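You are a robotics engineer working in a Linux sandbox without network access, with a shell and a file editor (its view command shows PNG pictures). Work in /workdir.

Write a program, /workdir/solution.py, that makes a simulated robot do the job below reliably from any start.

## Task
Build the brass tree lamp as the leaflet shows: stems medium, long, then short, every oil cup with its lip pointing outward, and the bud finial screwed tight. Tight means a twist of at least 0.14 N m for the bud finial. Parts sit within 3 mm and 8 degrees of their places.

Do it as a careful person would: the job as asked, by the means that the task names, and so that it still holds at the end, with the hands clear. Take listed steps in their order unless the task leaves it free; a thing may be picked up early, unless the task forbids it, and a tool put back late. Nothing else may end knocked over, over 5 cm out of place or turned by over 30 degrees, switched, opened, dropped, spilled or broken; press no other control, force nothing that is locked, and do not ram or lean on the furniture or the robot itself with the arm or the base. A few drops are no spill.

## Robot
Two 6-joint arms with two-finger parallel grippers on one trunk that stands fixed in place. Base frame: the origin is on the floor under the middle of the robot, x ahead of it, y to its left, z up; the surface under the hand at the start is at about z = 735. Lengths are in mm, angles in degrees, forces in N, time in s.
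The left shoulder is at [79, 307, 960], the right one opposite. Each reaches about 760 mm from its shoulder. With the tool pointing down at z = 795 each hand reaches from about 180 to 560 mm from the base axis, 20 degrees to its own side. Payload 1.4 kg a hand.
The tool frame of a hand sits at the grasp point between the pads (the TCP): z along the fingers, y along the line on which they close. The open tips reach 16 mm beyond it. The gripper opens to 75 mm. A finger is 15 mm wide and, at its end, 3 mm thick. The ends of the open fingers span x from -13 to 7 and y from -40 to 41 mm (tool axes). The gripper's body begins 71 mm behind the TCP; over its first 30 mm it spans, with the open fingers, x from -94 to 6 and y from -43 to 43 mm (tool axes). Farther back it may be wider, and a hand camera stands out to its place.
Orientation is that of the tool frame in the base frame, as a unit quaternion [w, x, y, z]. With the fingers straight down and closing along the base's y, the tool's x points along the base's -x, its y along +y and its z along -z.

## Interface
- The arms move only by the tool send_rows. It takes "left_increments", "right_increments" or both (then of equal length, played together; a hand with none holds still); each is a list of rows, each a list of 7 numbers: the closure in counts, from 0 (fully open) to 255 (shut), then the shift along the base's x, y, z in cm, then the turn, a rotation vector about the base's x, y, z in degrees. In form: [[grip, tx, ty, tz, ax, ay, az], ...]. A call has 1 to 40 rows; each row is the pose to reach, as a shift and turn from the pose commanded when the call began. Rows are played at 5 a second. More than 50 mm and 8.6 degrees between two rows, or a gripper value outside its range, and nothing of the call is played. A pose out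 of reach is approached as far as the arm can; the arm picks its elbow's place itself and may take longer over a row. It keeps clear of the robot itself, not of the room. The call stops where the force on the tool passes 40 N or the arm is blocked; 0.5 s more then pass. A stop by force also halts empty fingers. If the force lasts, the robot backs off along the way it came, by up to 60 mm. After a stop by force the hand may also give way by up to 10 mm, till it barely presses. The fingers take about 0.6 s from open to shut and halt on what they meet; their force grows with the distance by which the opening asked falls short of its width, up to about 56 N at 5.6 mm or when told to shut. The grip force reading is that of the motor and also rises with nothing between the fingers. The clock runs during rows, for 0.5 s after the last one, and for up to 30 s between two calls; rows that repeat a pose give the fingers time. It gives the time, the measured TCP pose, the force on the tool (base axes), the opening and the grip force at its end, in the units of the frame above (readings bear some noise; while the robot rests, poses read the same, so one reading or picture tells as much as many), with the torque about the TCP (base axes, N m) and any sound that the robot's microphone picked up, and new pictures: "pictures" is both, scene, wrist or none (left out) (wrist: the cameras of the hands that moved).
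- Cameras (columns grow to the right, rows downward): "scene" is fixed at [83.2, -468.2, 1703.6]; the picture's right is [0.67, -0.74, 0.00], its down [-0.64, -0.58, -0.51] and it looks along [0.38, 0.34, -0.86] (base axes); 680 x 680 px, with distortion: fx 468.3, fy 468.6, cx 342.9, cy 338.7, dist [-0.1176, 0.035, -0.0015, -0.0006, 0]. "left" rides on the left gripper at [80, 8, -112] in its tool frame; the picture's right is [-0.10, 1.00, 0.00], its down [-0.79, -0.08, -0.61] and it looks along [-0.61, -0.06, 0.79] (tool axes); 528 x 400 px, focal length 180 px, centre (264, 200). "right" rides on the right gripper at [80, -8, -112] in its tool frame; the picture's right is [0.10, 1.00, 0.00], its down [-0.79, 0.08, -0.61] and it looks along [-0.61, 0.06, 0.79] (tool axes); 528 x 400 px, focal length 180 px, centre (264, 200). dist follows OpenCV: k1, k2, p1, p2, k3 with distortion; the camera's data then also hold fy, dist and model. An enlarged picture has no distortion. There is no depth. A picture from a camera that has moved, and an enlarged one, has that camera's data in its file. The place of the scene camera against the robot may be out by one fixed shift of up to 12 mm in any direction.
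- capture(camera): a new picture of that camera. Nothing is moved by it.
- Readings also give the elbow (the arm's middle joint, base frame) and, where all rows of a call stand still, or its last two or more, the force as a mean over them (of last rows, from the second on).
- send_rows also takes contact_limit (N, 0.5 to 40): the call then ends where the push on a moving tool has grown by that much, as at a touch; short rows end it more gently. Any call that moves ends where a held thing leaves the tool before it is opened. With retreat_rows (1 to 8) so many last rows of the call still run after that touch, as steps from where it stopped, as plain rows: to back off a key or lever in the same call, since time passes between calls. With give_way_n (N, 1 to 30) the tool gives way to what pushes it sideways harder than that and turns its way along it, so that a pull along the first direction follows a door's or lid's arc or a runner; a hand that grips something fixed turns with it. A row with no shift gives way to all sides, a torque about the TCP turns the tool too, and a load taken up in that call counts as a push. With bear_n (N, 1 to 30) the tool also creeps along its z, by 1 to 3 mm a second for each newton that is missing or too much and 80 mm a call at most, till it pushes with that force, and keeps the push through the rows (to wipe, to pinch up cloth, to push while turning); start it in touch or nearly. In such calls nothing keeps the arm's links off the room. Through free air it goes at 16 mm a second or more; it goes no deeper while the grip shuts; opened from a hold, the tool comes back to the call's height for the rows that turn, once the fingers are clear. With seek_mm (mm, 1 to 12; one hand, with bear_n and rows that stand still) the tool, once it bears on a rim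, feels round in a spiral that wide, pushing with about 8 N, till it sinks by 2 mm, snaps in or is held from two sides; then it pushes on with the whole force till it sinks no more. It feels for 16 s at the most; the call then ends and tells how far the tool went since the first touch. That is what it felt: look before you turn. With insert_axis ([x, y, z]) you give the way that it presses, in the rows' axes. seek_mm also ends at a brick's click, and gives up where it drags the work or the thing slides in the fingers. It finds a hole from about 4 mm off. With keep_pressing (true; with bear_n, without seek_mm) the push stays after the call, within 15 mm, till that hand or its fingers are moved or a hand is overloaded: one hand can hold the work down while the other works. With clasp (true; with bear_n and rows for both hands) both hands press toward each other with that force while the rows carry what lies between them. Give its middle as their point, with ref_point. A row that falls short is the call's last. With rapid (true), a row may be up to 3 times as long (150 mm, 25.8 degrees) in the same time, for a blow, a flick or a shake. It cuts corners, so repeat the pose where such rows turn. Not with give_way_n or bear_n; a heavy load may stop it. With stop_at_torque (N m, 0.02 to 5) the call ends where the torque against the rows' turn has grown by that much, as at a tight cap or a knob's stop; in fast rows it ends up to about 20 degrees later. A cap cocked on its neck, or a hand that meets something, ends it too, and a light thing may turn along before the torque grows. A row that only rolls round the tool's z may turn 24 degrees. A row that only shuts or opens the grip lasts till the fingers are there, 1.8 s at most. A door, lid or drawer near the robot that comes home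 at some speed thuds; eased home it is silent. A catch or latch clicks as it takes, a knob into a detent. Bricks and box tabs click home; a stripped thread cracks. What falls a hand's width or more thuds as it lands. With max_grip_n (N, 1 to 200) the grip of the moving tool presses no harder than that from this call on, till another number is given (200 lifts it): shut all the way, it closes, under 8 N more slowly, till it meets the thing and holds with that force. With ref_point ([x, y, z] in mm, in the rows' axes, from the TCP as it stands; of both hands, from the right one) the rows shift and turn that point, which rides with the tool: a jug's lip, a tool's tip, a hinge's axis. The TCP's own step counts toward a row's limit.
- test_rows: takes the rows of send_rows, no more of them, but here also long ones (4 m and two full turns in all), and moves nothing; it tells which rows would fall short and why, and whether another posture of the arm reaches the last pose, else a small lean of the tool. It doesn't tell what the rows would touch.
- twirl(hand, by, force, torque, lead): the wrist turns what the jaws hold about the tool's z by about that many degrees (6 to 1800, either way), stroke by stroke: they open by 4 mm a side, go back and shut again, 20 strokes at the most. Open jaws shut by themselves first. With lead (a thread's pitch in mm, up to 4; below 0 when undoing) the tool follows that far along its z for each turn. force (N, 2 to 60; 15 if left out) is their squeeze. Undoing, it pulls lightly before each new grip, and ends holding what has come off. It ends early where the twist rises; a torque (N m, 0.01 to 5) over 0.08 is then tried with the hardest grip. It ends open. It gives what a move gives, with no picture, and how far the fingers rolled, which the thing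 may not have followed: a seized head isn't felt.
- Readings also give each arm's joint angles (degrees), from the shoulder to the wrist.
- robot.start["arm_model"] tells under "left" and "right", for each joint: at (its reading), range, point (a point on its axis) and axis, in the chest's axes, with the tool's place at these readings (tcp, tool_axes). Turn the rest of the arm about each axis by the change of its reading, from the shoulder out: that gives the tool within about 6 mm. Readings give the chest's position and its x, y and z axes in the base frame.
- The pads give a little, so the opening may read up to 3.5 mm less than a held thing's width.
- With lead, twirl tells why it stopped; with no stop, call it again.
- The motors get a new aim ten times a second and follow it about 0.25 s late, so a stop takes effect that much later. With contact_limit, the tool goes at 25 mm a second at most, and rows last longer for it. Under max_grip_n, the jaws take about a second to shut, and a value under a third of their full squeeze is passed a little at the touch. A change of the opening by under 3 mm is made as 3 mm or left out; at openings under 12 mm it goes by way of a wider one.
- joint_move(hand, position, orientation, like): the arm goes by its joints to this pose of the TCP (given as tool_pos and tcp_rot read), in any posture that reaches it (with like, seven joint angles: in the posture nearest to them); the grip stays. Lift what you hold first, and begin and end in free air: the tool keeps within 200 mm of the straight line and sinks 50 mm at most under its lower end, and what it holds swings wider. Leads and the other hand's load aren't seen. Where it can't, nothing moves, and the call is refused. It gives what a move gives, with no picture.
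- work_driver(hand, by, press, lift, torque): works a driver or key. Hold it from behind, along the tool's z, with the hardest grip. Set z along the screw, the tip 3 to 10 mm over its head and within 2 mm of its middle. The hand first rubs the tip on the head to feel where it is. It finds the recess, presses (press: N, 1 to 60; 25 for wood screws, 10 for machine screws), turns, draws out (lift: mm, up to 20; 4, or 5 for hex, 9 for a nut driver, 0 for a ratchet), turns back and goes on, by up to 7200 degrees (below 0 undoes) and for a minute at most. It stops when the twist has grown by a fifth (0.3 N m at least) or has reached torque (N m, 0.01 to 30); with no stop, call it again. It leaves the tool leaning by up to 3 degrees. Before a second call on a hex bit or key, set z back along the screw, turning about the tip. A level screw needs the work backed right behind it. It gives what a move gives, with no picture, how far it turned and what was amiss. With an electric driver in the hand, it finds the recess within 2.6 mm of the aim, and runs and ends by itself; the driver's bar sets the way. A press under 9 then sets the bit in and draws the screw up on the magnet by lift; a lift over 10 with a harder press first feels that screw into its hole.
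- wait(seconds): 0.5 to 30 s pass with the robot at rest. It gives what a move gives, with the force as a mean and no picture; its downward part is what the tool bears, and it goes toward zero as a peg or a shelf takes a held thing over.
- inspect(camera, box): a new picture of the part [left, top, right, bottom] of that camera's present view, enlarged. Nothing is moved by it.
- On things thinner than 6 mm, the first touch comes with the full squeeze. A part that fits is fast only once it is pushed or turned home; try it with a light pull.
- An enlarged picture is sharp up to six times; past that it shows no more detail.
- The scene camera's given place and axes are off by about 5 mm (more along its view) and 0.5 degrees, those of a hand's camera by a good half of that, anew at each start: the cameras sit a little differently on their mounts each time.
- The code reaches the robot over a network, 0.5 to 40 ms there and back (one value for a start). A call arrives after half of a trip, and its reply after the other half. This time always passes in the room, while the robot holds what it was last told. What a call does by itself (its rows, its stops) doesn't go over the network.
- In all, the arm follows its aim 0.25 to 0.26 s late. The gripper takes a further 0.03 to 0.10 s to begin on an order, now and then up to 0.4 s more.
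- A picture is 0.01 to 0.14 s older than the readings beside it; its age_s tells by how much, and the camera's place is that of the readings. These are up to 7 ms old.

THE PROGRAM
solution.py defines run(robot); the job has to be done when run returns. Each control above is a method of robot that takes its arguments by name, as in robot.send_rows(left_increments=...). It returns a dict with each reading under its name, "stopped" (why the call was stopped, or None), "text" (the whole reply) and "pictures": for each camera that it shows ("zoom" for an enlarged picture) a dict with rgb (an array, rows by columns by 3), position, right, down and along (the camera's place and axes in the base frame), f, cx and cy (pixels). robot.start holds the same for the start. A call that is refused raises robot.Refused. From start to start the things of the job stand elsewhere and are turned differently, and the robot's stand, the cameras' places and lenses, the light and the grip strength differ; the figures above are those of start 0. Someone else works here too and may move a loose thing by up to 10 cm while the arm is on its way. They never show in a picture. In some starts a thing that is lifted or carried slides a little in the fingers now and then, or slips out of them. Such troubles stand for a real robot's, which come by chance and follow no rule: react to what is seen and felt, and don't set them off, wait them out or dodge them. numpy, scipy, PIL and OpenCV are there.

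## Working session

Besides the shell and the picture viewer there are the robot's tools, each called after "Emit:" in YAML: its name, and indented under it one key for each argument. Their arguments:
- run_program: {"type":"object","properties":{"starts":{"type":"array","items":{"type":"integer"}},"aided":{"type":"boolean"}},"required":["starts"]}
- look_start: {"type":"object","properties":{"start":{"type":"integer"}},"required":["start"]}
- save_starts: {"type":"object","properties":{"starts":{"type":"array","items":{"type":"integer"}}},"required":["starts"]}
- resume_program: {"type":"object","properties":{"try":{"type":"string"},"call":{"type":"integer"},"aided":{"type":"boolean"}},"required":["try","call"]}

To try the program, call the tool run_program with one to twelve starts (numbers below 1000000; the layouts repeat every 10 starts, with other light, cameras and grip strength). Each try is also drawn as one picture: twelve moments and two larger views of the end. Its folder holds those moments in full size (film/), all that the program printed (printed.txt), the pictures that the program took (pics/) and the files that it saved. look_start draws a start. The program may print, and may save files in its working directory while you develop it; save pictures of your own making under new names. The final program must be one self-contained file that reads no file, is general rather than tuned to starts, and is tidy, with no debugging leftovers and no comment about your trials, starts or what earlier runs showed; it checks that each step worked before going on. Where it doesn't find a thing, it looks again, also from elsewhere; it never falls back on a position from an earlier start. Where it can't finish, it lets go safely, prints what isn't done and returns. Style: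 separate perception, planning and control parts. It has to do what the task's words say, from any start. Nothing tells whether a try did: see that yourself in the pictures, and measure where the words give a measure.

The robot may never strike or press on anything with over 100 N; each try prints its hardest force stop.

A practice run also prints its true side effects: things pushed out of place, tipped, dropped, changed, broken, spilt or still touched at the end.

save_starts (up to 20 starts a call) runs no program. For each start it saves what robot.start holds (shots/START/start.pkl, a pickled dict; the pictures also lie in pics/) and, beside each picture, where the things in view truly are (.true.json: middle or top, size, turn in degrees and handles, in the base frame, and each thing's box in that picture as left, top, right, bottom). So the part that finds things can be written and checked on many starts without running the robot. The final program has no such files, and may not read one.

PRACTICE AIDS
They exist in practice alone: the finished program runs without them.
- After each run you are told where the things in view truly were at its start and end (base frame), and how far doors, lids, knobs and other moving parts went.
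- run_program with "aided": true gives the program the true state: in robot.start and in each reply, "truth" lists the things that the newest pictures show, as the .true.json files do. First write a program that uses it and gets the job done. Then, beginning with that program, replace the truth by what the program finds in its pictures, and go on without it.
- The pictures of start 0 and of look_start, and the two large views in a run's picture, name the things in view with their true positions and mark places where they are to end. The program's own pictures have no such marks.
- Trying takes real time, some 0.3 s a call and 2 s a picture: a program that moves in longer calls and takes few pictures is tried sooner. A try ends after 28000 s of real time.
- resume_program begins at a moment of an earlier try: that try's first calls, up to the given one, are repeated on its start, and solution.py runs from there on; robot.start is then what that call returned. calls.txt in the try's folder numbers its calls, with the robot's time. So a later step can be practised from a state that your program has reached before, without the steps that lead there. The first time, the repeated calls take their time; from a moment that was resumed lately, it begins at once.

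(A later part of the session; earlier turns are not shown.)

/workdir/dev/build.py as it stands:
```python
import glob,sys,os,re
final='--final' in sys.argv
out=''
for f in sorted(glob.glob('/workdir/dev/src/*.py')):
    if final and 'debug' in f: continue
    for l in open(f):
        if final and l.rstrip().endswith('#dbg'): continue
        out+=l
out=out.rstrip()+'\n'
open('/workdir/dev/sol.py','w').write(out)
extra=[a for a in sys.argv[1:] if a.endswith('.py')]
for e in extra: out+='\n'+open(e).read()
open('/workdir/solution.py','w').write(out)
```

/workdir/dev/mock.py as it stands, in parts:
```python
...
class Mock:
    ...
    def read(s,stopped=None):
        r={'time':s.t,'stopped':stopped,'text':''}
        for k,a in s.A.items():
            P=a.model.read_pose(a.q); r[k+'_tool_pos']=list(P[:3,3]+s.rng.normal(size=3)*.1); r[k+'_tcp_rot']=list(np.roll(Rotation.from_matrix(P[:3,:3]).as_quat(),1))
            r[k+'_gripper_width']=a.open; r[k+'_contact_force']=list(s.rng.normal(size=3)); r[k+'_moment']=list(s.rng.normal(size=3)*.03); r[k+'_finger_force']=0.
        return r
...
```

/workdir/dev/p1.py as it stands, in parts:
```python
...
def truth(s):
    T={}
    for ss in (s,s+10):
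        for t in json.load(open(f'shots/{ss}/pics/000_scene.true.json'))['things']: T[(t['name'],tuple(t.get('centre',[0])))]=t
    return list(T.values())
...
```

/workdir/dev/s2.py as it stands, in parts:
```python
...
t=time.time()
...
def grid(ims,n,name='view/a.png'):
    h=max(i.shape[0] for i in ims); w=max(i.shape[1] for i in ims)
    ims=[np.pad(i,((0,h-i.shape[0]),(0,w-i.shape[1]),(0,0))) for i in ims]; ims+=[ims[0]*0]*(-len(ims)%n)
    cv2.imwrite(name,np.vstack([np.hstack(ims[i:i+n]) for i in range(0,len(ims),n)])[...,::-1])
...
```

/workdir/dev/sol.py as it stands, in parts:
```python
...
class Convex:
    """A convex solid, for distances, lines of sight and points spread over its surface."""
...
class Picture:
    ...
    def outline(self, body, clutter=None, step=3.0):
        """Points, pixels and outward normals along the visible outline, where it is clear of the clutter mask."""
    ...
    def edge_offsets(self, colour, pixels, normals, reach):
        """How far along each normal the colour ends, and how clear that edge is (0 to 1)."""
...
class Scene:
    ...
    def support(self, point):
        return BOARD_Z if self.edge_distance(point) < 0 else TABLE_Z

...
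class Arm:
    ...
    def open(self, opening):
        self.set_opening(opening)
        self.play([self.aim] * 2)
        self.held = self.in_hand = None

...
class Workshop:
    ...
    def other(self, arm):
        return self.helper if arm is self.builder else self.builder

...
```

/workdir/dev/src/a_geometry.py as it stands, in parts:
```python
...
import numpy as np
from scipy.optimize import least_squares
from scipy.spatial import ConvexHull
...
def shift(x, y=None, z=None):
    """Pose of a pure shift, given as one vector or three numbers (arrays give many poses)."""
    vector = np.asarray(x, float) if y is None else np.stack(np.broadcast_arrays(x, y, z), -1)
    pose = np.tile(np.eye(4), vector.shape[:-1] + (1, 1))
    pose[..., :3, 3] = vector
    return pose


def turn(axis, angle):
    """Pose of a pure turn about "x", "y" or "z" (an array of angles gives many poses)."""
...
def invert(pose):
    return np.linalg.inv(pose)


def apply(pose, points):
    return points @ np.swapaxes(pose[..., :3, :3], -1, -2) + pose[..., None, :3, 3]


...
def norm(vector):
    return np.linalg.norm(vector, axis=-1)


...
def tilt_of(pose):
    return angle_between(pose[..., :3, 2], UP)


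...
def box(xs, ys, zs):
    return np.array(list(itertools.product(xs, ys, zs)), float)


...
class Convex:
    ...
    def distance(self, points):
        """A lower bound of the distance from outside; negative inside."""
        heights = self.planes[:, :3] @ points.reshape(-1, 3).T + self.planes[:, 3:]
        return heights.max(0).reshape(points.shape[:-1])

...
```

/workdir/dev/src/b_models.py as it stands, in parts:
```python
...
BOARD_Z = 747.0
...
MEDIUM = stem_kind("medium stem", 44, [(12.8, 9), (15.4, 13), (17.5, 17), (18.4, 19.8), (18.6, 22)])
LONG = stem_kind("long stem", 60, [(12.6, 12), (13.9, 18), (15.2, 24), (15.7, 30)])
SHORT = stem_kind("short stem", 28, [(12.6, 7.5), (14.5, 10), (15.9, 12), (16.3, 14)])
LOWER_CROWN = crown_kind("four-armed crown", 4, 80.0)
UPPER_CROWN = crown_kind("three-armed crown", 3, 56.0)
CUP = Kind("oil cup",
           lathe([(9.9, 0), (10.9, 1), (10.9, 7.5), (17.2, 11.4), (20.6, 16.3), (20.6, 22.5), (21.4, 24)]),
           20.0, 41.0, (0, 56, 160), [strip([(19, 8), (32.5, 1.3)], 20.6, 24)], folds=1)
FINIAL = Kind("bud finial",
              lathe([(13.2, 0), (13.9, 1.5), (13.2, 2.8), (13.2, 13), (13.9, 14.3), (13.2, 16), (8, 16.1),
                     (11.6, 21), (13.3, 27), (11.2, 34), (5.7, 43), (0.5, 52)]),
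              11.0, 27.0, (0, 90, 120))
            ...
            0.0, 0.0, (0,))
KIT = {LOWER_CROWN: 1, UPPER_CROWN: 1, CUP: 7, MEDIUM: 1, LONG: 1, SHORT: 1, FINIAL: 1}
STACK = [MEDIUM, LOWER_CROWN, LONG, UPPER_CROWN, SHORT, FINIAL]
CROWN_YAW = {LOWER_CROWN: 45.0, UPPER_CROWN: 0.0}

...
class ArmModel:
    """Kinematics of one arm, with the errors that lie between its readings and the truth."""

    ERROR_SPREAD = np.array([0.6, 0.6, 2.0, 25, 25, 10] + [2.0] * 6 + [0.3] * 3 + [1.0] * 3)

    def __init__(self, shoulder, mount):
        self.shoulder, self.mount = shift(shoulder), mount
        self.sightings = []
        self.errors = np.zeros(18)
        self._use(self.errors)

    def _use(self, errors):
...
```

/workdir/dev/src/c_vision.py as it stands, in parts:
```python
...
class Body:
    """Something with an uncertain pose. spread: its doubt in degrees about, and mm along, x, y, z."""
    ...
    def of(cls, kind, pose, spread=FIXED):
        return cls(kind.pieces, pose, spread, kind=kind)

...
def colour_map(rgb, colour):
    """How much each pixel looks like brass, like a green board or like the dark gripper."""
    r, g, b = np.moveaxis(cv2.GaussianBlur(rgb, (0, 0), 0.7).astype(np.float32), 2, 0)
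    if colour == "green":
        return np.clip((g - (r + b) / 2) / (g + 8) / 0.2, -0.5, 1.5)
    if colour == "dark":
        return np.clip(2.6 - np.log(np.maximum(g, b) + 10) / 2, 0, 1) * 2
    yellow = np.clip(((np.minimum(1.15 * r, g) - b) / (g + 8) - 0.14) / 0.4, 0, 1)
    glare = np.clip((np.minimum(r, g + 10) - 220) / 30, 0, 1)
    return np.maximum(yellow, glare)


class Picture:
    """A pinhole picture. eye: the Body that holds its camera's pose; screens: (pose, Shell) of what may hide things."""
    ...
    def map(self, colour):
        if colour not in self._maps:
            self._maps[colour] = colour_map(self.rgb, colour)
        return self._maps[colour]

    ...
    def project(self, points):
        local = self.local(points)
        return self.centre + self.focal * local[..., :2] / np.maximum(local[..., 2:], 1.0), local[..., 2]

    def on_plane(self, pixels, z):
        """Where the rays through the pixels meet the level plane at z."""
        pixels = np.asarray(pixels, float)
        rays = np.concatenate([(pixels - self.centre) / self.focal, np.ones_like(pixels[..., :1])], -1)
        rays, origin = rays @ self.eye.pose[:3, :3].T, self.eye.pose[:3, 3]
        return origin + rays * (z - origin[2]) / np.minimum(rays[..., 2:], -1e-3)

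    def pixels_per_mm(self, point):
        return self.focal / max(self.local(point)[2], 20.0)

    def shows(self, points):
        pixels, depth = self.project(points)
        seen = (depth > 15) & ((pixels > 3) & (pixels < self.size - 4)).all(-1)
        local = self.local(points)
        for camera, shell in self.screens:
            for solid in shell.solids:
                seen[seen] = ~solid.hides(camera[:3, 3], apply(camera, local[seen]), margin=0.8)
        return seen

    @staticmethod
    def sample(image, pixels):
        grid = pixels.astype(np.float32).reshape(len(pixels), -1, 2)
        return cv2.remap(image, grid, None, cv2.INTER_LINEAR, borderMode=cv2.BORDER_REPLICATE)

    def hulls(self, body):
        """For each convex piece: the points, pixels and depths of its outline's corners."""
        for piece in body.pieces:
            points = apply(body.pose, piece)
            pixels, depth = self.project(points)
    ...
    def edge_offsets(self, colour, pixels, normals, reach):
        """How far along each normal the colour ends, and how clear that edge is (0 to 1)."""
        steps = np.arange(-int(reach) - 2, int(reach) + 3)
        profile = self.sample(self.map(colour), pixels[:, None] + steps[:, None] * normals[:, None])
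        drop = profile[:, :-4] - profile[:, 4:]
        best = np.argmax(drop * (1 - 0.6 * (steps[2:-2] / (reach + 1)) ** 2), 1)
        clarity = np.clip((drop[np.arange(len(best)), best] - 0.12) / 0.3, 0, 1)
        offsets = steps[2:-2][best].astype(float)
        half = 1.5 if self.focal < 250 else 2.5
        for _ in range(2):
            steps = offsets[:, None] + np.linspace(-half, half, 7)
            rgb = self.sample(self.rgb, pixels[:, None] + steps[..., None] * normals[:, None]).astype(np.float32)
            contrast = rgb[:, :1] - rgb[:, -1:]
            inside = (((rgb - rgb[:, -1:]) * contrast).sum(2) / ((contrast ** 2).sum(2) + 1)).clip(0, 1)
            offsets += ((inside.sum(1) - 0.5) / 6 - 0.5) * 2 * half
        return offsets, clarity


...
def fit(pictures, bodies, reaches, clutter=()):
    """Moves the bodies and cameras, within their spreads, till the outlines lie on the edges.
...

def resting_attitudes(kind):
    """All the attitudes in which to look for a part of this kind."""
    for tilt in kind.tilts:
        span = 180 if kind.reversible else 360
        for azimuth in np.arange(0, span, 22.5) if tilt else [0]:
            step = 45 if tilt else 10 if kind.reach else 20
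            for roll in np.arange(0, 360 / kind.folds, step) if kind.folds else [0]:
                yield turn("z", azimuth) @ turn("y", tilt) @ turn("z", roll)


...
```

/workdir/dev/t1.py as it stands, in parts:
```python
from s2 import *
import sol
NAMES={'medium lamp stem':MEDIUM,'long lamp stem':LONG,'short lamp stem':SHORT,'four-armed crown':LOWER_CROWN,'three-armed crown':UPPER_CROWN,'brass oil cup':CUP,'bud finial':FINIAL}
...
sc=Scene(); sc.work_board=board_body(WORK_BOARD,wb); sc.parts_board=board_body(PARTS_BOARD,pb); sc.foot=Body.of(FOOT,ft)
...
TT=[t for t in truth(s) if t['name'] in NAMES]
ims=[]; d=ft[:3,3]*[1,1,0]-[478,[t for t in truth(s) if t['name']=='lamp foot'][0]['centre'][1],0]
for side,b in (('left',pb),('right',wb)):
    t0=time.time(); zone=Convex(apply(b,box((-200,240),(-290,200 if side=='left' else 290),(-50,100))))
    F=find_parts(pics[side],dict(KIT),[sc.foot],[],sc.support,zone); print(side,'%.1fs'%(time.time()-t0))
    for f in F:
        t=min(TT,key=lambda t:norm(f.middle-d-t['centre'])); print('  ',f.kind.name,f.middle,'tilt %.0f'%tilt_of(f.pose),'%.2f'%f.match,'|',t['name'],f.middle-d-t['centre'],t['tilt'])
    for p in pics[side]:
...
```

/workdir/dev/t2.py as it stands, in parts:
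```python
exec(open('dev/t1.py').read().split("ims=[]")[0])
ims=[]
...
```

View /workdir/view/a.png

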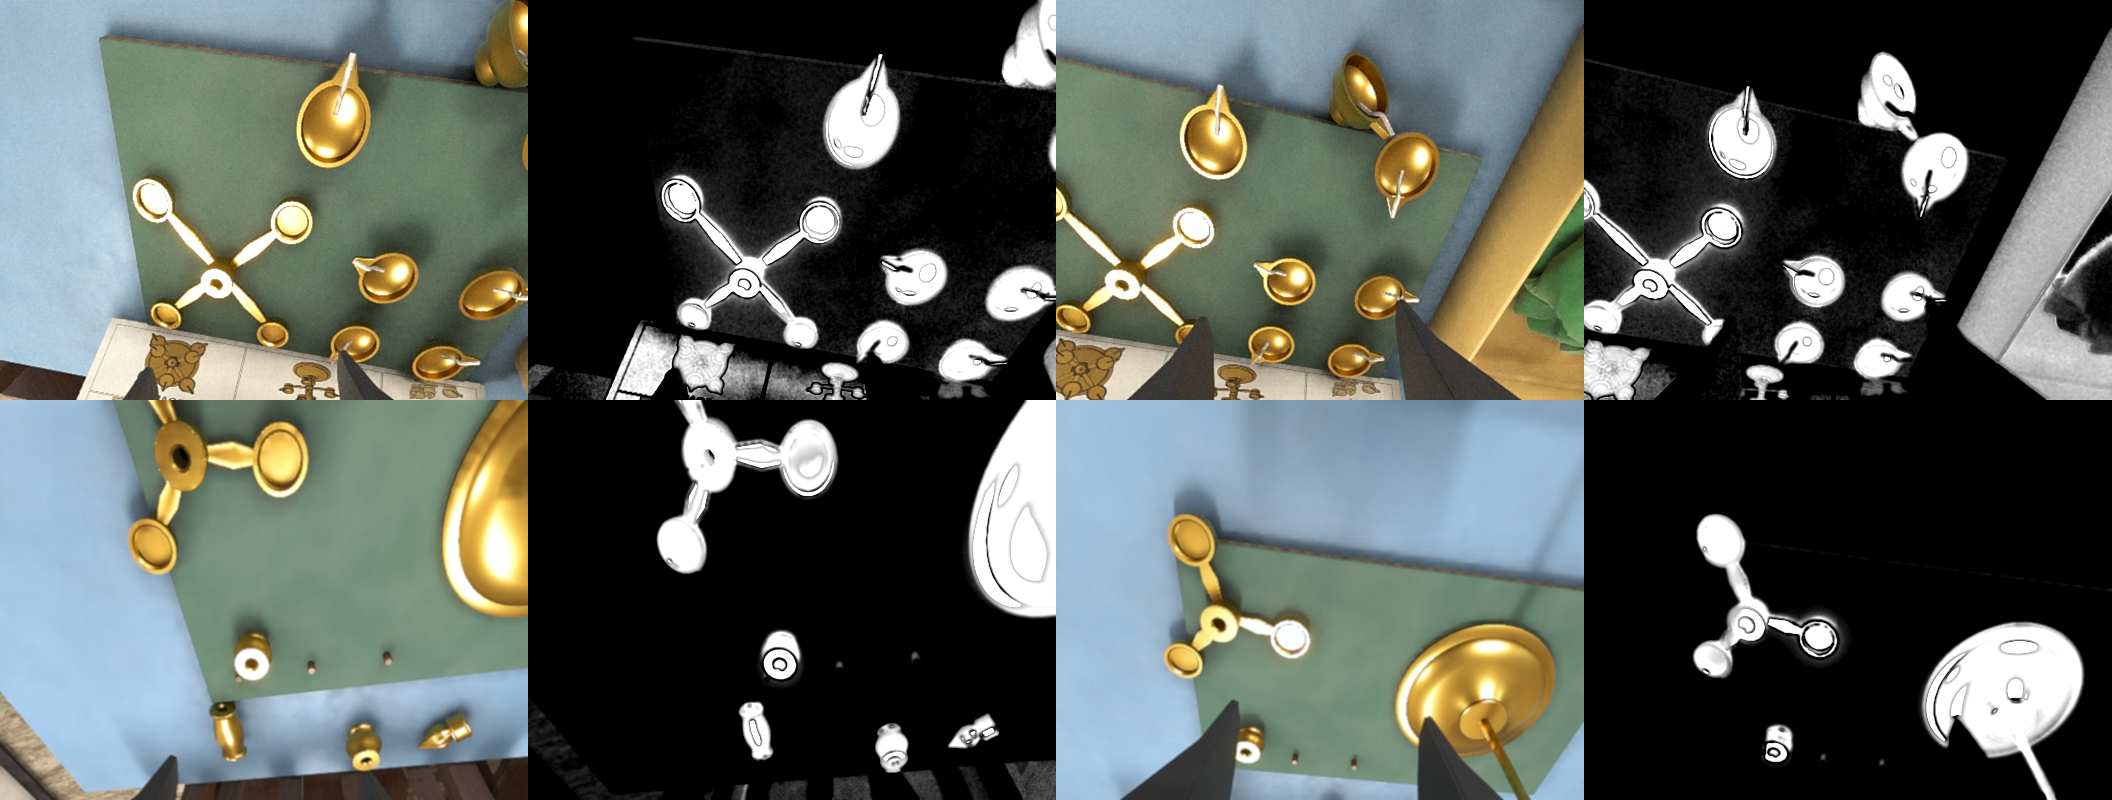

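```bash
cd /workdir; python3 - <<'E'
import re
f='dev/src/c_vision.py'; s=open(f).read()
s=s.replace("""    glare = np.clip((np.minimum(r, g + 10) - 220) / 30, 0, 1)
    return np.maximum(yellow, glare)""","""    glare = np.clip((np.minimum(r, g + 10) - 205) / 40, 0, 1)
    return np.minimum(yellow + glare, 1)""")
a=s.index("def resting_attitudes"); 
s=s[:a]+'''def resting_attitudes(kind, tilt):
    """The attitudes in which to look for a part that rests at this tilt."""
    for azimuth in np.arange(0, 180 if kind.reversible else 360, 22.5) if tilt else [0]:
        step = 45 if tilt else 7.5 if kind.reach else 15
        for roll in np.arange(0, 360 / kind.folds, step) if kind.folds else [0]:
            yield turn("z", azimuth) @ turn("y", tilt) @ turn("z", roll)


def resting_spread(pose):
    return (0.3, 0.3, 10, 8, 8, 2.5) if tilt_of(pose) < 12 else (10, 10, 10, 8, 8, 5)


class Blob:
    """A patch of brass pixels. unseen: the mask of the picture's pixels that tell nothing."""

    def __init__(self, picture, mask, unseen):
        self.picture, self.mask, self.unseen = picture, mask, unseen
        self.pixels = np.argwhere(mask)[:, ::-1]
        self.centre = self.pixels.mean(0)
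        self.spot = picture.on_plane(self.centre, BOARD_Z + 8)
        self.scale = picture.pixels_per_mm(self.spot)
        self.area = len(self.pixels) / self.scale ** 2
        self.cut = np.count_nonzero(cv2.dilate(mask, np.ones((7, 7), np.uint8)) & unseen) / np.sqrt(len(self.pixels))

    def covered(self, mask):
        return mask[self.pixels[:, 1], self.pixels[:, 0]].mean()

    def guesses(self, kind, tilt, floor):
        """Poses in which such a part would look most like the blob, as (score, Body), the best first."""
        picture, zoom = self.picture, min(1.0, 0.9 / self.scale)
        half = int((kind.radius * 1.5 + 8) * self.scale * zoom)
        slack = int(np.ptp(self.pixels, axis=0).max() * zoom / 2)
        crop, size = np.c_[np.eye(2) * zoom, half + slack - self.centre * zoom], (2 * (half + slack),) * 2
        brass = cv2.warpAffine(self.mask.astype(np.float32), crop, size)
        seen = cv2.warpAffine(1 - 0.8 * self.unseen.astype(np.float32), crop, size, borderValue=0.2)
        canvas = Picture(np.zeros((2 * half, 2 * half), np.uint8), picture.focal * zoom,
                         (picture.centre - self.centre) * zoom + half, picture.eye)
        rim = np.ones((2 * int(4 * self.scale * zoom) + 1,) * 2, np.uint8)
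        guesses = []
        for attitude in resting_attitudes(kind, tilt):
            middle = attitude[:3, :3] @ kind.middle
            height = floor + middle[2] - (kind.corners @ attitude[2, :3]).min()
            body = Body.of(kind, shift(picture.on_plane(self.centre, height) - middle) @ attitude, resting_spread(attitude))
            mask = canvas.mask([body])
            inside, whole, around = (cv2.matchTemplate(image, template.astype(np.float32), cv2.TM_CCORR) for image, template
                                     in ((brass, mask), (seen, mask), (brass, cv2.dilate(mask, rim) - mask)))
            _, score, _, place = cv2.minMaxLoc(inside / (whole + around + 0.15 * (brass.sum() - inside) + 1))
            body.pose = shift(picture.on_plane(self.centre + (np.array(place) - slack) / zoom, height) - middle) @ attitude
            guesses.append((score, body))
        return sorted(guesses, key=lambda guess: -guess[0])


def brass_blobs(picture, unseen, explained, zone):
    """The blobs of a part's size that lie in the zone and that the explained bodies do not account for."""
    unseen = unseen | cv2.dilate(picture.mask(explained), np.ones((9, 9), np.uint8))
    brass = cv2.morphologyEx((picture.map("brass") > 0.45).astype(np.uint8), cv2.MORPH_CLOSE, np.ones((5, 5), np.uint8))
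    brass = cv2.morphologyEx(brass & (1 - unseen), cv2.MORPH_OPEN, np.ones((3, 3), np.uint8))
    count, labels, stats, _ = cv2.connectedComponentsWithStats(brass)
    blobs = [Blob(picture, (labels == label).astype(np.uint8), unseen)
             for label in range(1, count) if stats[label, cv2.CC_STAT_AREA] > 60]
    return [blob for blob in blobs if zone.distance(blob.spot) < 0 and 350 < blob.area < 14000]


def brass_share(pictures, body):
    """The share of the body's visible bulk that looks like brass."""
    inner = body.middle + (body.points - body.middle) * (1.0 if body.kind.reach else 0.7)
    values = []
    for picture in pictures:
        points = inner[picture.shows(inner)]
        if len(points):
            values.extend(picture.sample(picture.map("brass"), picture.project(points)[0])[:, 0] > 0.4)
    return np.mean(values) if values else 0.0


def explain_blob(pictures, blob, kinds, known, floor):
    """The parts that could explain a blob, fitted to all the pictures; the best match first."""
    guesses = []
    for kind, tilt in [(kind, tilt) for kind in kinds for tilt in kind.tilts]:
        plain = max([score for score, _ in guesses], default=0)
        if blob.area > (1400 if kind.reach else 0) and not (kind.folds and tilt and plain > 0.9):
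            guesses += blob.guesses(kind, tilt, floor)[:(1, 2, 2, 5)[2 * bool(tilt) + bool(kind.folds)]]
    top = max([score for score, _ in guesses], default=0)
    bodies = [body for score, body in guesses if score > max(top - 0.2, 0.45)]
    for body in bodies:
        fit(pictures, [body], (10, 6, 4, 3, 2), known)
        body.match *= min(1.0, brass_share(pictures, body) / 0.8) * blob.covered(blob.picture.mask([body])) ** 0.15
        body.match -= 0.06 * (tilt_of(body.pose) > 12)
    return sorted((body for body in bodies if body.match > 0.45), key=lambda body: -body.match)


def find_parts(pictures, wanted, known, ignored, support, zone):
    """Finds loose parts.

    wanted: their kinds, one entry for each part; known: brass that is accounted for; ignored: Bodies whose
    pixels do not count; support(point): the height of the surface there; zone: the Convex that parts lie in.
    """
    unseen = {picture: picture.mask(ignored) | picture.screened() for picture in pictures}
    findings = []
    for _ in range(2 * len(wanted) + 4):
        explained = known + [bodies[0] for bodies in findings]
        blobs = [blob for picture in pictures for blob in brass_blobs(picture, unseen[picture], explained, zone)]
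        if not blobs:
            break
        blob = max(blobs, key=lambda blob: np.sqrt(blob.scale) * blob.area ** 0.3 / (1 + 2 * blob.cut))
        bodies = explain_blob(pictures, blob, list(dict.fromkeys(wanted)), explained, support(blob.spot))
        if bodies and all(norm(bodies[0].middle - other[0].middle) > 22 for other in findings):
            findings.append(bodies)
        else:
            unseen[blob.picture] |= blob.mask
    options = [[next((body for body in bodies if body.kind is kind), None) for kind in wanted] for bodies in findings]
    matches = np.array([[body.match if body else 0 for body in row] for row in options]).reshape(-1, len(wanted))
    return [options[i][j] for i, j in zip(*linear_sum_assignment(-matches ** 2)) if matches[i, j] > 0.5]


'''
s=s.replace('''    @staticmethod
    def sample(image, pixels):''','''    def screened(self):
        """The mask of the pixels at the rim and of those that the robot itself may cover."""
        mask = self.mask([Body([solid.corners for solid in shell.solids], self.eye.pose @ invert(camera))
                          for camera, shell in self.screens])
        return cv2.rectangle(mask, (0, 0), tuple(int(side) - 1 for side in self.size), 1, 1)

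    @staticmethod
    def sample(image, pixels):''')
open(f,'w').write(s)
f='dev/src/a_geometry.py'; s=open(f).read(); s=s.replace("import least_squares","import least_squares, linear_sum_assignment"); open(f,'w').write(s)
f='dev/src/b_models.py'; s=open(f).read(); s=s.replace("(0, 56, 160)","(0, 53)")
s=s.replace("KIT = {LOWER_CROWN: 1, UPPER_CROWN: 1, CUP: 7, MEDIUM: 1, LONG: 1, SHORT: 1, FINIAL: 1}\nSTACK = [MEDIUM, LOWER_CROWN, LONG, UPPER_CROWN, SHORT, FINIAL]","STACK = [MEDIUM, LOWER_CROWN, LONG, UPPER_CROWN, SHORT, FINIAL]\nKIT = [CUP] * 7 + STACK")
s=s.replace("np.array([0.6, 0.6, 2.0, 25, 25, 10]","np.array([0.6, 1.0, 2.0, 25, 25, 10]")
open(f,'w').write(s)
f='dev/t1.py'; s=open(f).read()
s=s.replace("find_parts(pics[side],dict(KIT),[sc.foot],[],sc.support,zone)","find_parts(pics[side],KIT,[sc.foot],[Body([box([122],(-230,230),(-12,60))],pb)],sc.support,zone)")
s=s.replace("for f in F:\n        t=min(TT,key=lambda t:norm(f.middle-d-t['centre']))","for f in F:\n        d=f.middle-apply(shift(478,fy,747)@invert(ft),f.middle[None])[0]; t=min(TT,key=lambda t:norm(f.middle-d-t['centre']))").replace("ims=[]; d=","fy=[t for t in truth(s) if t['name']=='lamp foot'][0]['centre'][1]; ims=[]; d=")
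open(f,'w').write(s)
E
python3 dev/build.py; for s in 0 4 7; do python3 dev/t1.py $s | tail -n +2; done
```

```text
left 17.1s
   oil cup [411.16 347.95 758.05] tilt 0 0.63 | brass oil cup [-6.04  3.07 -1.95] 0
   oil cup [416.28 213.63 763.15] tilt 0 0.71 | brass oil cup [3.7  0.93 3.15] 0
   oil cup [513.01 279.74 760.97] tilt 0 0.81 | brass oil cup [2.61 6.62 0.97] 0
   oil cup [524.67 365.05 758.21] tilt 57 0.67 | brass oil cup [10.97  1.22 -1.79] 0
   oil cup [380.64 302.6  747.17] tilt 50 0.78 | brass oil cup [-4.33 -2.1  -3.83] 55
   four-armed crown [540.25 137.41 758.37] tilt 0 0.83 | four-armed crown [-0.32  0.08 -0.63] 0
   oil cup [581.64 272.91 761.26] tilt 0 0.68 | brass oil cup [-5.61  4.65  1.26] 0
   oil cup [589.64 352.02 760.43] tilt 0 0.75 | brass oil cup [ 2.26 -4.06  0.43] 0
right 7.1s
   three-armed crown [ 427.31 -491.81  757.35] tilt 0 0.75 | three-armed crown [ -4.27 -15.96  -1.65] 0
   medium stem [ 676.89 -383.46  756.17] tilt 0 0.94 | medium lamp stem [ 1.3  -0.92 -0.83] 0
   short stem [ 554.42 -477.85  759.73] tilt 0 0.88 | short lamp stem [-0.59 -1.58 -1.27] 0
   long stem [ 641.95 -523.84  746.91] tilt 91 0.84 | long lamp stem [ 2.16 -3.19 -3.09] 90
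   bud finial [ 682.02 -300.6   746.91] tilt 88 0.81 | bud finial [ 1.2   0.04 -1.09] 90
13
left 17.2s
   oil cup [376.11 189.79 764.22] tilt 0 0.69 | brass oil cup [-1.09 -2.12  4.22] 0
   oil cup [333.14 271.95 745.14] tilt 0 0.61 | brass oil cup [-5.94  1.61 -1.86] 43
   oil cup [343.49 377.45 748.79] tilt 51 0.71 | brass oil cup [-3.16  9.96  1.79] 56
   four-armed crown [448.1   60.03 758.74] tilt 0 0.84 | four-armed crown [-2.87  1.15 -0.26] 0
   oil cup [483.15 281.41 759.92] tilt 0 0.80 | brass oil cup [ 1.18  9.03 -0.08] 0
   oil cup [482.04 361.39 758.79] tilt 0 0.67 | brass oil cup [ 0.16 -1.98 -1.21] 0
   oil cup [551.23 276.6  760.79] tilt 0 0.70 | brass oil cup [-7.82  6.3   0.79] 0
   oil cup [555.64 356.71 760.75] tilt 0 0.75 | brass oil cup [-0.32 -1.66  0.75] 0
right 6.8s
   three-armed crown [ 409.   -438.47  758.78] tilt 0 0.70 | three-armed crown [-3.74 13.22 -0.22] 0
   long stem [ 563.95 -470.2   775.86] tilt 0 0.93 | long lamp stem [-2.23 -1.6  -1.14] 0
   medium stem [ 640.39 -380.94  757.09] tilt 0 0.84 | medium lamp stem [-1.58 -0.39  0.09] 0
   bud finial [ 627.59 -298.4   746.26] tilt 93 0.79 | bud finial [-1.26  0.31 -1.74] 90
   short stem [ 551.74 -553.43  747.98] tilt 100 0.62 | short lamp stem [-2.57 -3.66 -3.02] 90
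13
left 16.1s
   oil cup [415.76  85.69 759.92] tilt 0 0.82 | brass oil cup [ 6.23 -0.19 -0.08] 0
   oil cup [366.7  279.4  749.53] tilt 54 0.78 | brass oil cup [3.6  3.84 2.53] 56
   oil cup [430.22 357.73 762.48] tilt 0 0.78 | brass oil cup [-0.93 -3.99  2.48] 0
   oil cup [504.63 280.49 761.81] tilt 0 0.84 | brass oil cup [4.5  4.77 1.81] 0
   oil cup [503.9  359.47 762.73] tilt 0 0.70 | brass oil cup [ 1.72 -7.27  2.73] 0
   short stem [473.77  84.96 759.77] tilt 0 0.62 | brass oil cup [64.24 -0.16 -0.23] 0
   four-armed crown [532.59 139.5  759.44] tilt 0 0.88 | four-armed crown [ 0.33 -0.83  0.44] 0
   oil cup [579.8  353.4  761.15] tilt 0 0.70 | brass oil cup [ 3.69 -6.32  1.15] 0
   oil cup [585.45 257.08 760.97] tilt 0 0.71 | brass oil cup [ 8.63 -1.57  0.97] 0
right 6.1s
   three-armed crown [ 438.73 -464.19  758.59] tilt 0 0.80 | three-armed crown [ -7.49 -14.72  -0.41] 0
   long stem [ 575.53 -427.08  778.72] tilt 0 0.87 | long lamp stem [-2.2  -1.79  1.72] 0
   medium stem [ 647.88 -252.28  753.1 ] tilt 76 0.82 | medium lamp stem [-1.18 -1.05  0.1 ] 75
   bud finial [ 617.57 -360.19  753.86] tilt 126 0.81 | bud finial [-4.05 -1.35  1.86] 127
   short stem [ 345.51 -341.09  747.96] tilt 86 0.74 | short lamp stem [-2.34  0.12 -3.04] 90
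13
```

View /workdir/view/a.png

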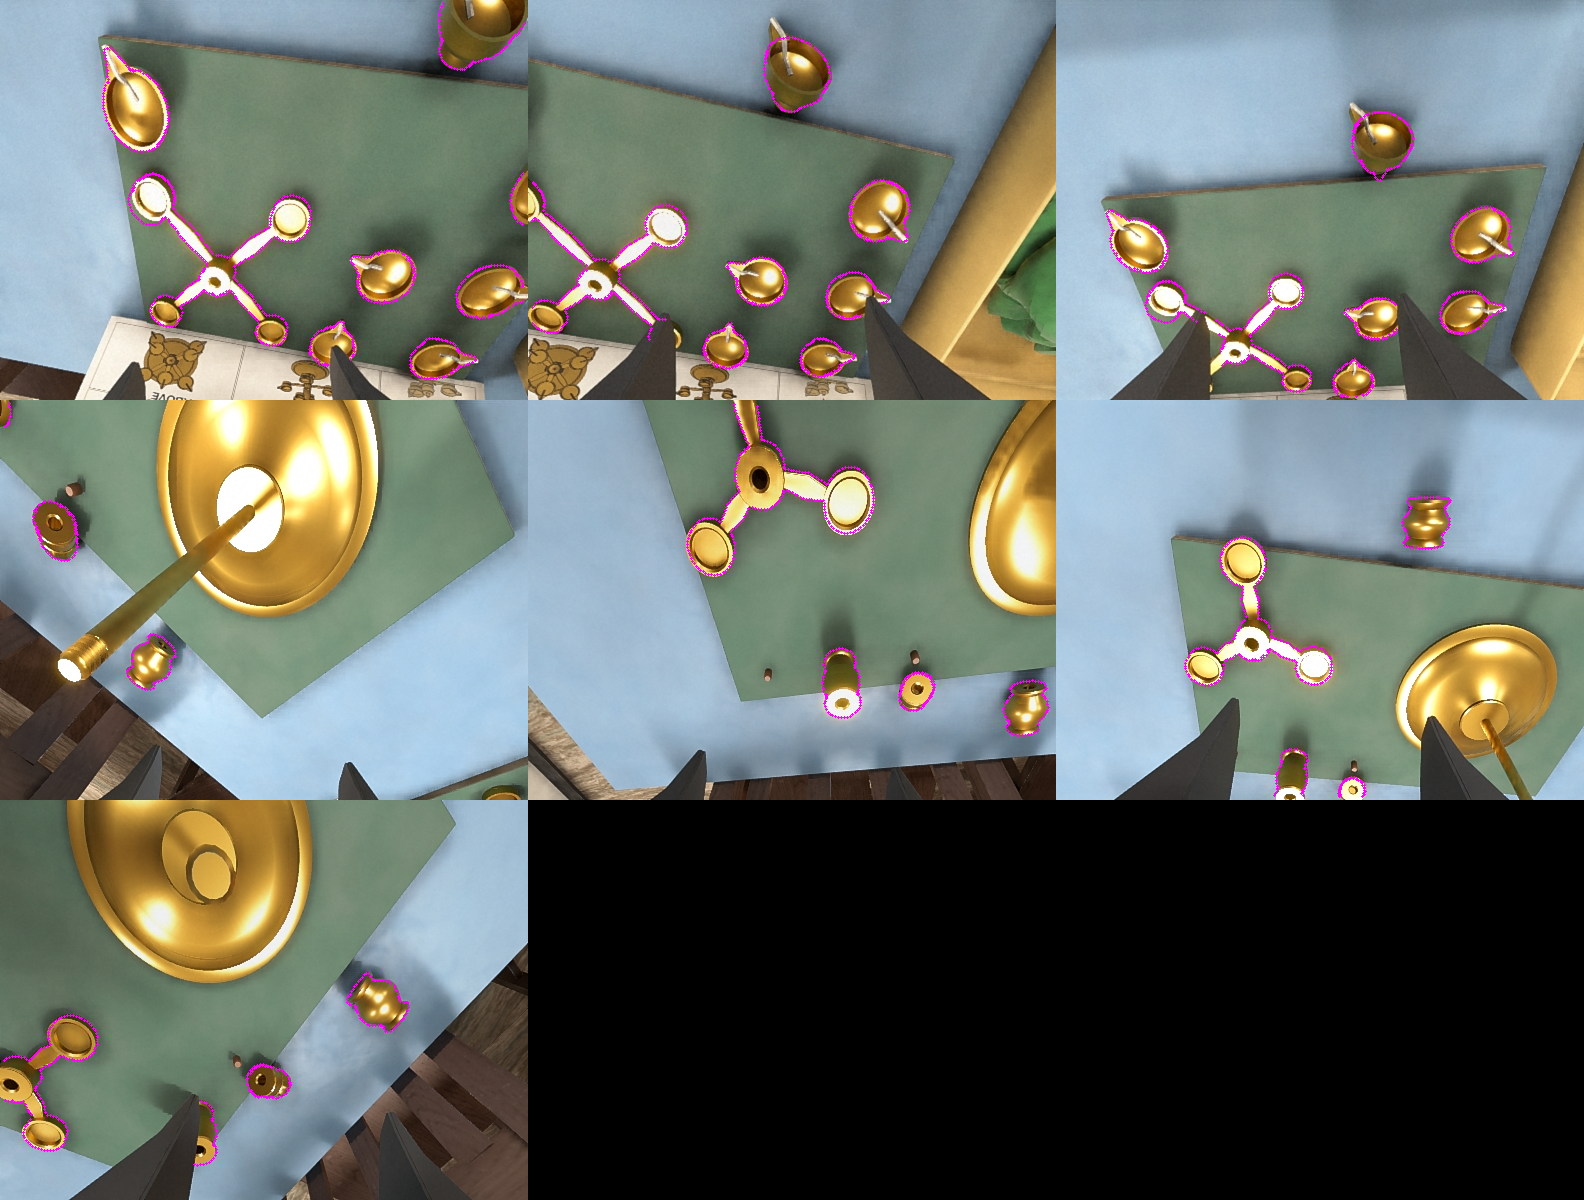

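```bash
cd /workdir; cat > dev/t3.py <<'E'
from s2 import *
import subprocess
exec(open('dev/t1.py').read().split("ims=[]")[0].split('import sol')[1].split('fy=')[0])
zone=Convex(apply(pb,box((-200,240),(-290,200),(-50,100))))
F=find_parts(pics['left'],KIT,[sc.foot],[Body([box([122],(-230,230),(-12,60))],pb)],sc.support,zone)
pickle.dump(([(p.rgb,p.focal,p.centre,p.eye.pose,p.screens) for p in pics['left']],[(f.kind.name,f.pose) for f in F]),open(f'dev/cups{s}.pkl','wb'))
ims=[]
for f in F:
    if f.kind is CUP:
        for p in pics['left'][:2]:
            if p.shows(f.points).mean()<.9 or p.pixels_per_mm(f.middle)<1.2: continue
            b=Body.of(CUP,f.pose,resting_spread(f.pose)); fit([p],[b],(4,3,2)); c=p.project(b.middle)[0]; k=4
            im=cv2.warpAffine(p.rgb,np.c_[np.eye(2)*k,240-c*k],(480,480),flags=cv2.INTER_CUBIC); pts,uv,n=p.outline(b); off,w=p.edge_offsets('brass',uv,n,2)
            for (u,v),o,ww in zip((uv-c)*k+240,off,w): cv2.circle(im,(int(round(u)),int(round(v))),2,(255,0,255) if abs(o)<1.5 and ww>.3 else (255,0,0),-1)
            cv2.putText(im,'%.2f'%b.match,(4,20),0,.7,(255,255,0),2); ims.append(im)
grid(ims[:6],3)
E
python3 dev/t3.py 0 >/dev/null; python3 dev/t3.py 7 > /dev/null; python3 dev/t3.py 4 > /dev/null
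```

```text
(no output)
```

View /workdir/view/a.png

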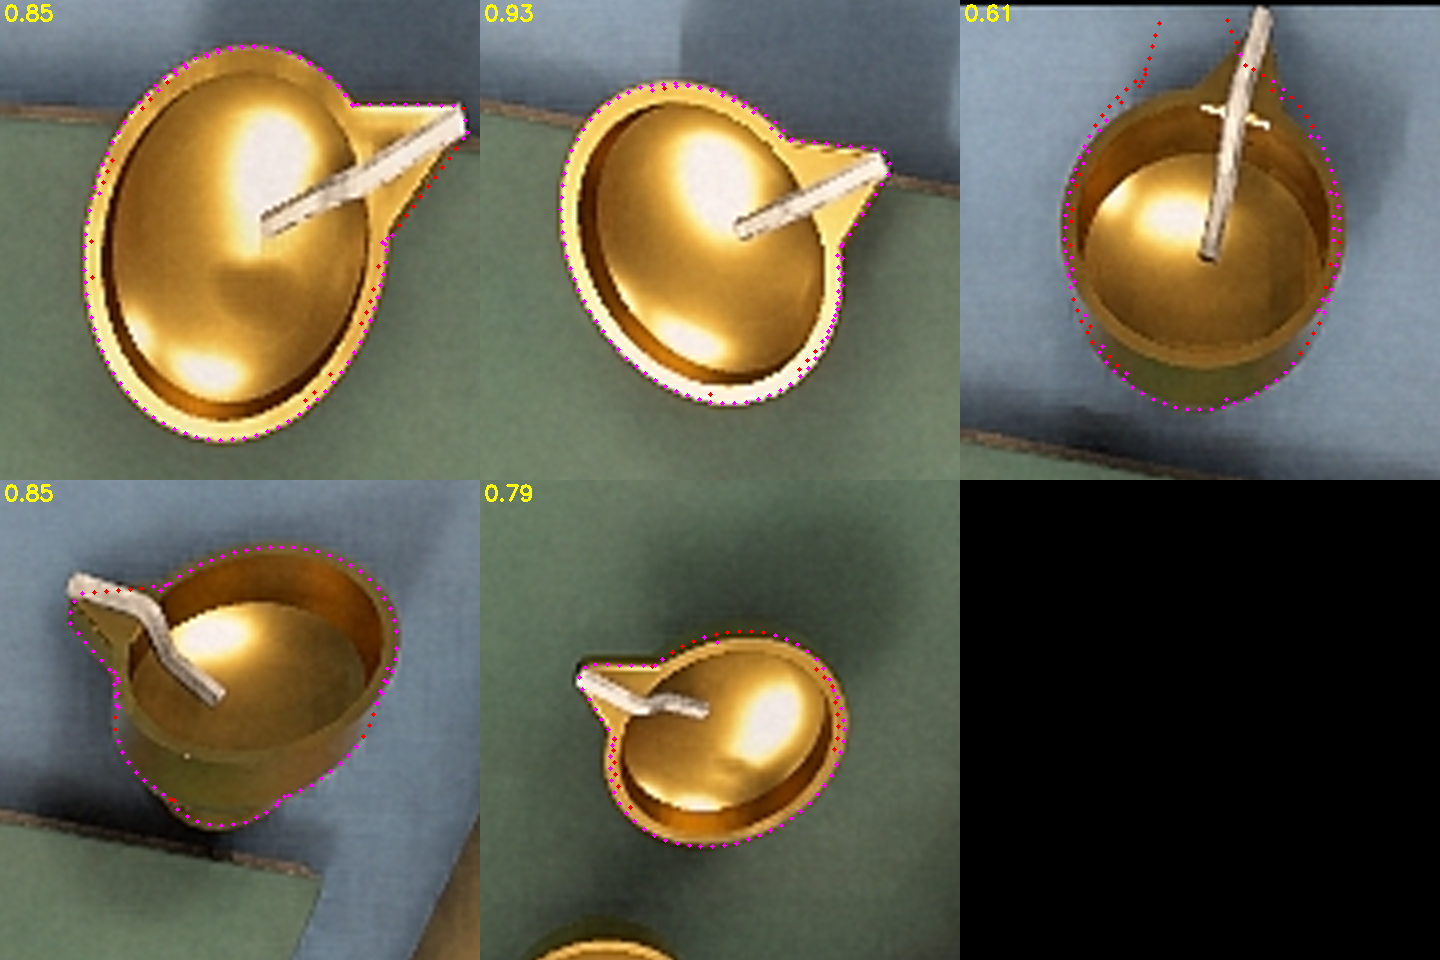

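```bash
cd /workdir; python3 - <<'E'
f='dev/src/c_vision.py'; s=open(f).read()
a=s.index("        half = 1.5 if self.focal < 250"); b=s.index("        return offsets, clarity\n")
s=s[:a]+'''        half = 1.5 if self.focal < 250 else 2.0
        for _ in range(2):
            steps = offsets[:, None] + np.linspace(half, -half, 7)
            rgb = self.sample(self.rgb, pixels[:, None] + steps[..., None] * normals[:, None]).astype(np.float32)
            contrast = np.maximum.accumulate(norm(rgb - rgb[:, :1]), 1)
            offsets += (((contrast.sum(1) / (contrast[:, -1] + 1) - 0.5) / 6 - 0.5) * 2 * half).clip(-0.7, 0.7)
'''+s[b:]
s=s.replace("if blob.area > (1400 if kind.reach else 0) and not (kind.folds and tilt and plain > 0.9):","if blob.area > (1400 if kind.reach else 0) and not (kind.folds and tilt and plain > 0.93):")
open(f,'w').write(s)
E
python3 dev/build.py; for s in 0 4 7; do python3 dev/t1.py $s | tail -n +2 | cut -c1-120; done
```

```text
left 17.5s
   oil cup [411.19 347.76 758.34] tilt 0 0.65 | brass oil cup [-6.01  2.87 -1.66] 0
   oil cup [416.22 213.67 763.17] tilt 0 0.70 | brass oil cup [3.64 0.97 3.17] 0
   oil cup [511.55 279.13 762.41] tilt 0 0.78 | brass oil cup [1.16 5.98 2.41] 0
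   oil cup [513.1  358.86 762.82] tilt 0 0.82 | brass oil cup [-0.43 -5.28  2.82] 0
   oil cup [380.54 302.38 747.98] tilt 49 0.75 | brass oil cup [-4.43 -2.32 -3.02] 55
   four-armed crown [539.92 137.57 758.33] tilt 0 0.90 | four-armed crown [-0.66  0.23 -0.67] 0
   oil cup [580.15 272.29 762.64] tilt 0 0.80 | brass oil cup [-7.07  3.98  2.63] 0
   oil cup [589.48 351.92 761.68] tilt 0 0.79 | brass oil cup [ 2.11 -4.17  1.68] 0
right 7.2s
   three-armed crown [ 427.35 -491.89  756.92] tilt 0 0.85 | three-armed crown [ -4.23 -16.03  -2.08] 0
   medium stem [ 677.02 -383.52  755.85] tilt 0 0.96 | medium lamp stem [ 1.43 -0.98 -1.15] 0
   short stem [ 554.26 -477.77  759.56] tilt 0 0.92 | short lamp stem [-0.75 -1.5  -1.44] 0
   long stem [ 642.68 -524.12  746.57] tilt 91 0.88 | long lamp stem [ 2.89 -3.45 -3.43] 90
   bud finial [ 682.28 -300.74  746.77] tilt 89 0.87 | bud finial [ 1.46 -0.09 -1.23] 90
13
left 17.4s
   oil cup [376.23 190.07 763.21] tilt 0 0.70 | brass oil cup [-0.97 -1.85  3.21] 0
   oil cup [333.11 271.92 745.8 ] tilt 0 0.61 | brass oil cup [-5.97  1.58 -1.2 ] 43
   oil cup [343.27 376.7  750.03] tilt 51 0.69 | brass oil cup [-3.39  9.21  3.03] 56
   four-armed crown [447.77  60.64 759.75] tilt 0 0.90 | four-armed crown [-3.2   1.76  0.75] 0
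   oil cup [481.34 280.57 761.89] tilt 0 0.78 | brass oil cup [-0.64  8.22  1.89] 0
   oil cup [487.41 367.81 759.4 ] tilt 56 0.79 | brass oil cup [ 5.61  4.37 -0.6 ] 0
   oil cup [550.83 276.47 761.5 ] tilt 0 0.78 | brass oil cup [-8.21  6.18  1.5 ] 0
   oil cup [556.06 356.9  760.53] tilt 0 0.81 | brass oil cup [ 0.11 -1.48  0.52] 0
right 6.6s
   three-armed crown [ 408.95 -438.62  757.68] tilt 0 0.74 | three-armed crown [-3.78 13.07 -1.32] 0
   long stem [ 562.82 -469.9   776.76] tilt 0 0.94 | long lamp stem [-3.35 -1.29 -0.24] 0
   medium stem [ 640.54 -381.08  756.55] tilt 0 0.93 | medium lamp stem [-1.43 -0.53 -0.45] 0
   bud finial [ 627.22 -298.39  746.82] tilt 92 0.86 | bud finial [-1.63  0.33 -1.18] 90
   short stem [ 552.03 -553.11  747.57] tilt 96 0.67 | short lamp stem [-2.28 -3.34 -3.43] 90
13
left 17.7s
   oil cup [415.34  86.05 760.73] tilt 0 0.82 | brass oil cup [5.81 0.16 0.73] 0
   medium stem [361.31 280.52 755.12] tilt 0 0.57 | brass oil cup [-1.81  4.89  8.12] 56
   oil cup [430.26 357.66 762.26] tilt 0 0.79 | brass oil cup [-0.89 -4.05  2.26] 0
   oil cup [502.82 279.67 763.52] tilt 0 0.87 | brass oil cup [2.7  3.93 3.52] 0
   oil cup [503.36 359.26 764.07] tilt 0 0.84 | brass oil cup [ 1.18 -7.49  4.07] 0
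   short stem [473.9   84.78 759.37] tilt 0 0.61 | brass oil cup [64.37 -0.33 -0.63] 0
   four-armed crown [532.21 139.65 759.7 ] tilt 0 0.92 | four-armed crown [-0.05 -0.69  0.7 ] 0
   oil cup [579.35 353.23 762.6 ] tilt 0 0.80 | brass oil cup [ 3.25 -6.51  2.6 ] 0
   oil cup [582.46 257.19 762.96] tilt 0 0.85 | brass oil cup [ 5.63 -1.5   2.96] 0
right 5.7s
   three-armed crown [ 438.66 -464.28  758.67] tilt 0 0.90 | three-armed crown [ -7.56 -14.81  -0.33] 0
   long stem [ 575.74 -427.2   777.7 ] tilt 0 0.93 | long lamp stem [-1.98 -1.91  0.7 ] 0
   medium stem [ 648.43 -252.01  752.76] tilt 76 0.86 | medium lamp stem [-0.63 -0.76 -0.24] 75
   bud finial [ 617.91 -360.48  753.63] tilt 126 0.83 | bud finial [-3.7  -1.64  1.63] 127
   short stem [ 345.44 -341.1   747.71] tilt 88 0.86 | short lamp stem [-2.41  0.11 -3.29] 90
13
```

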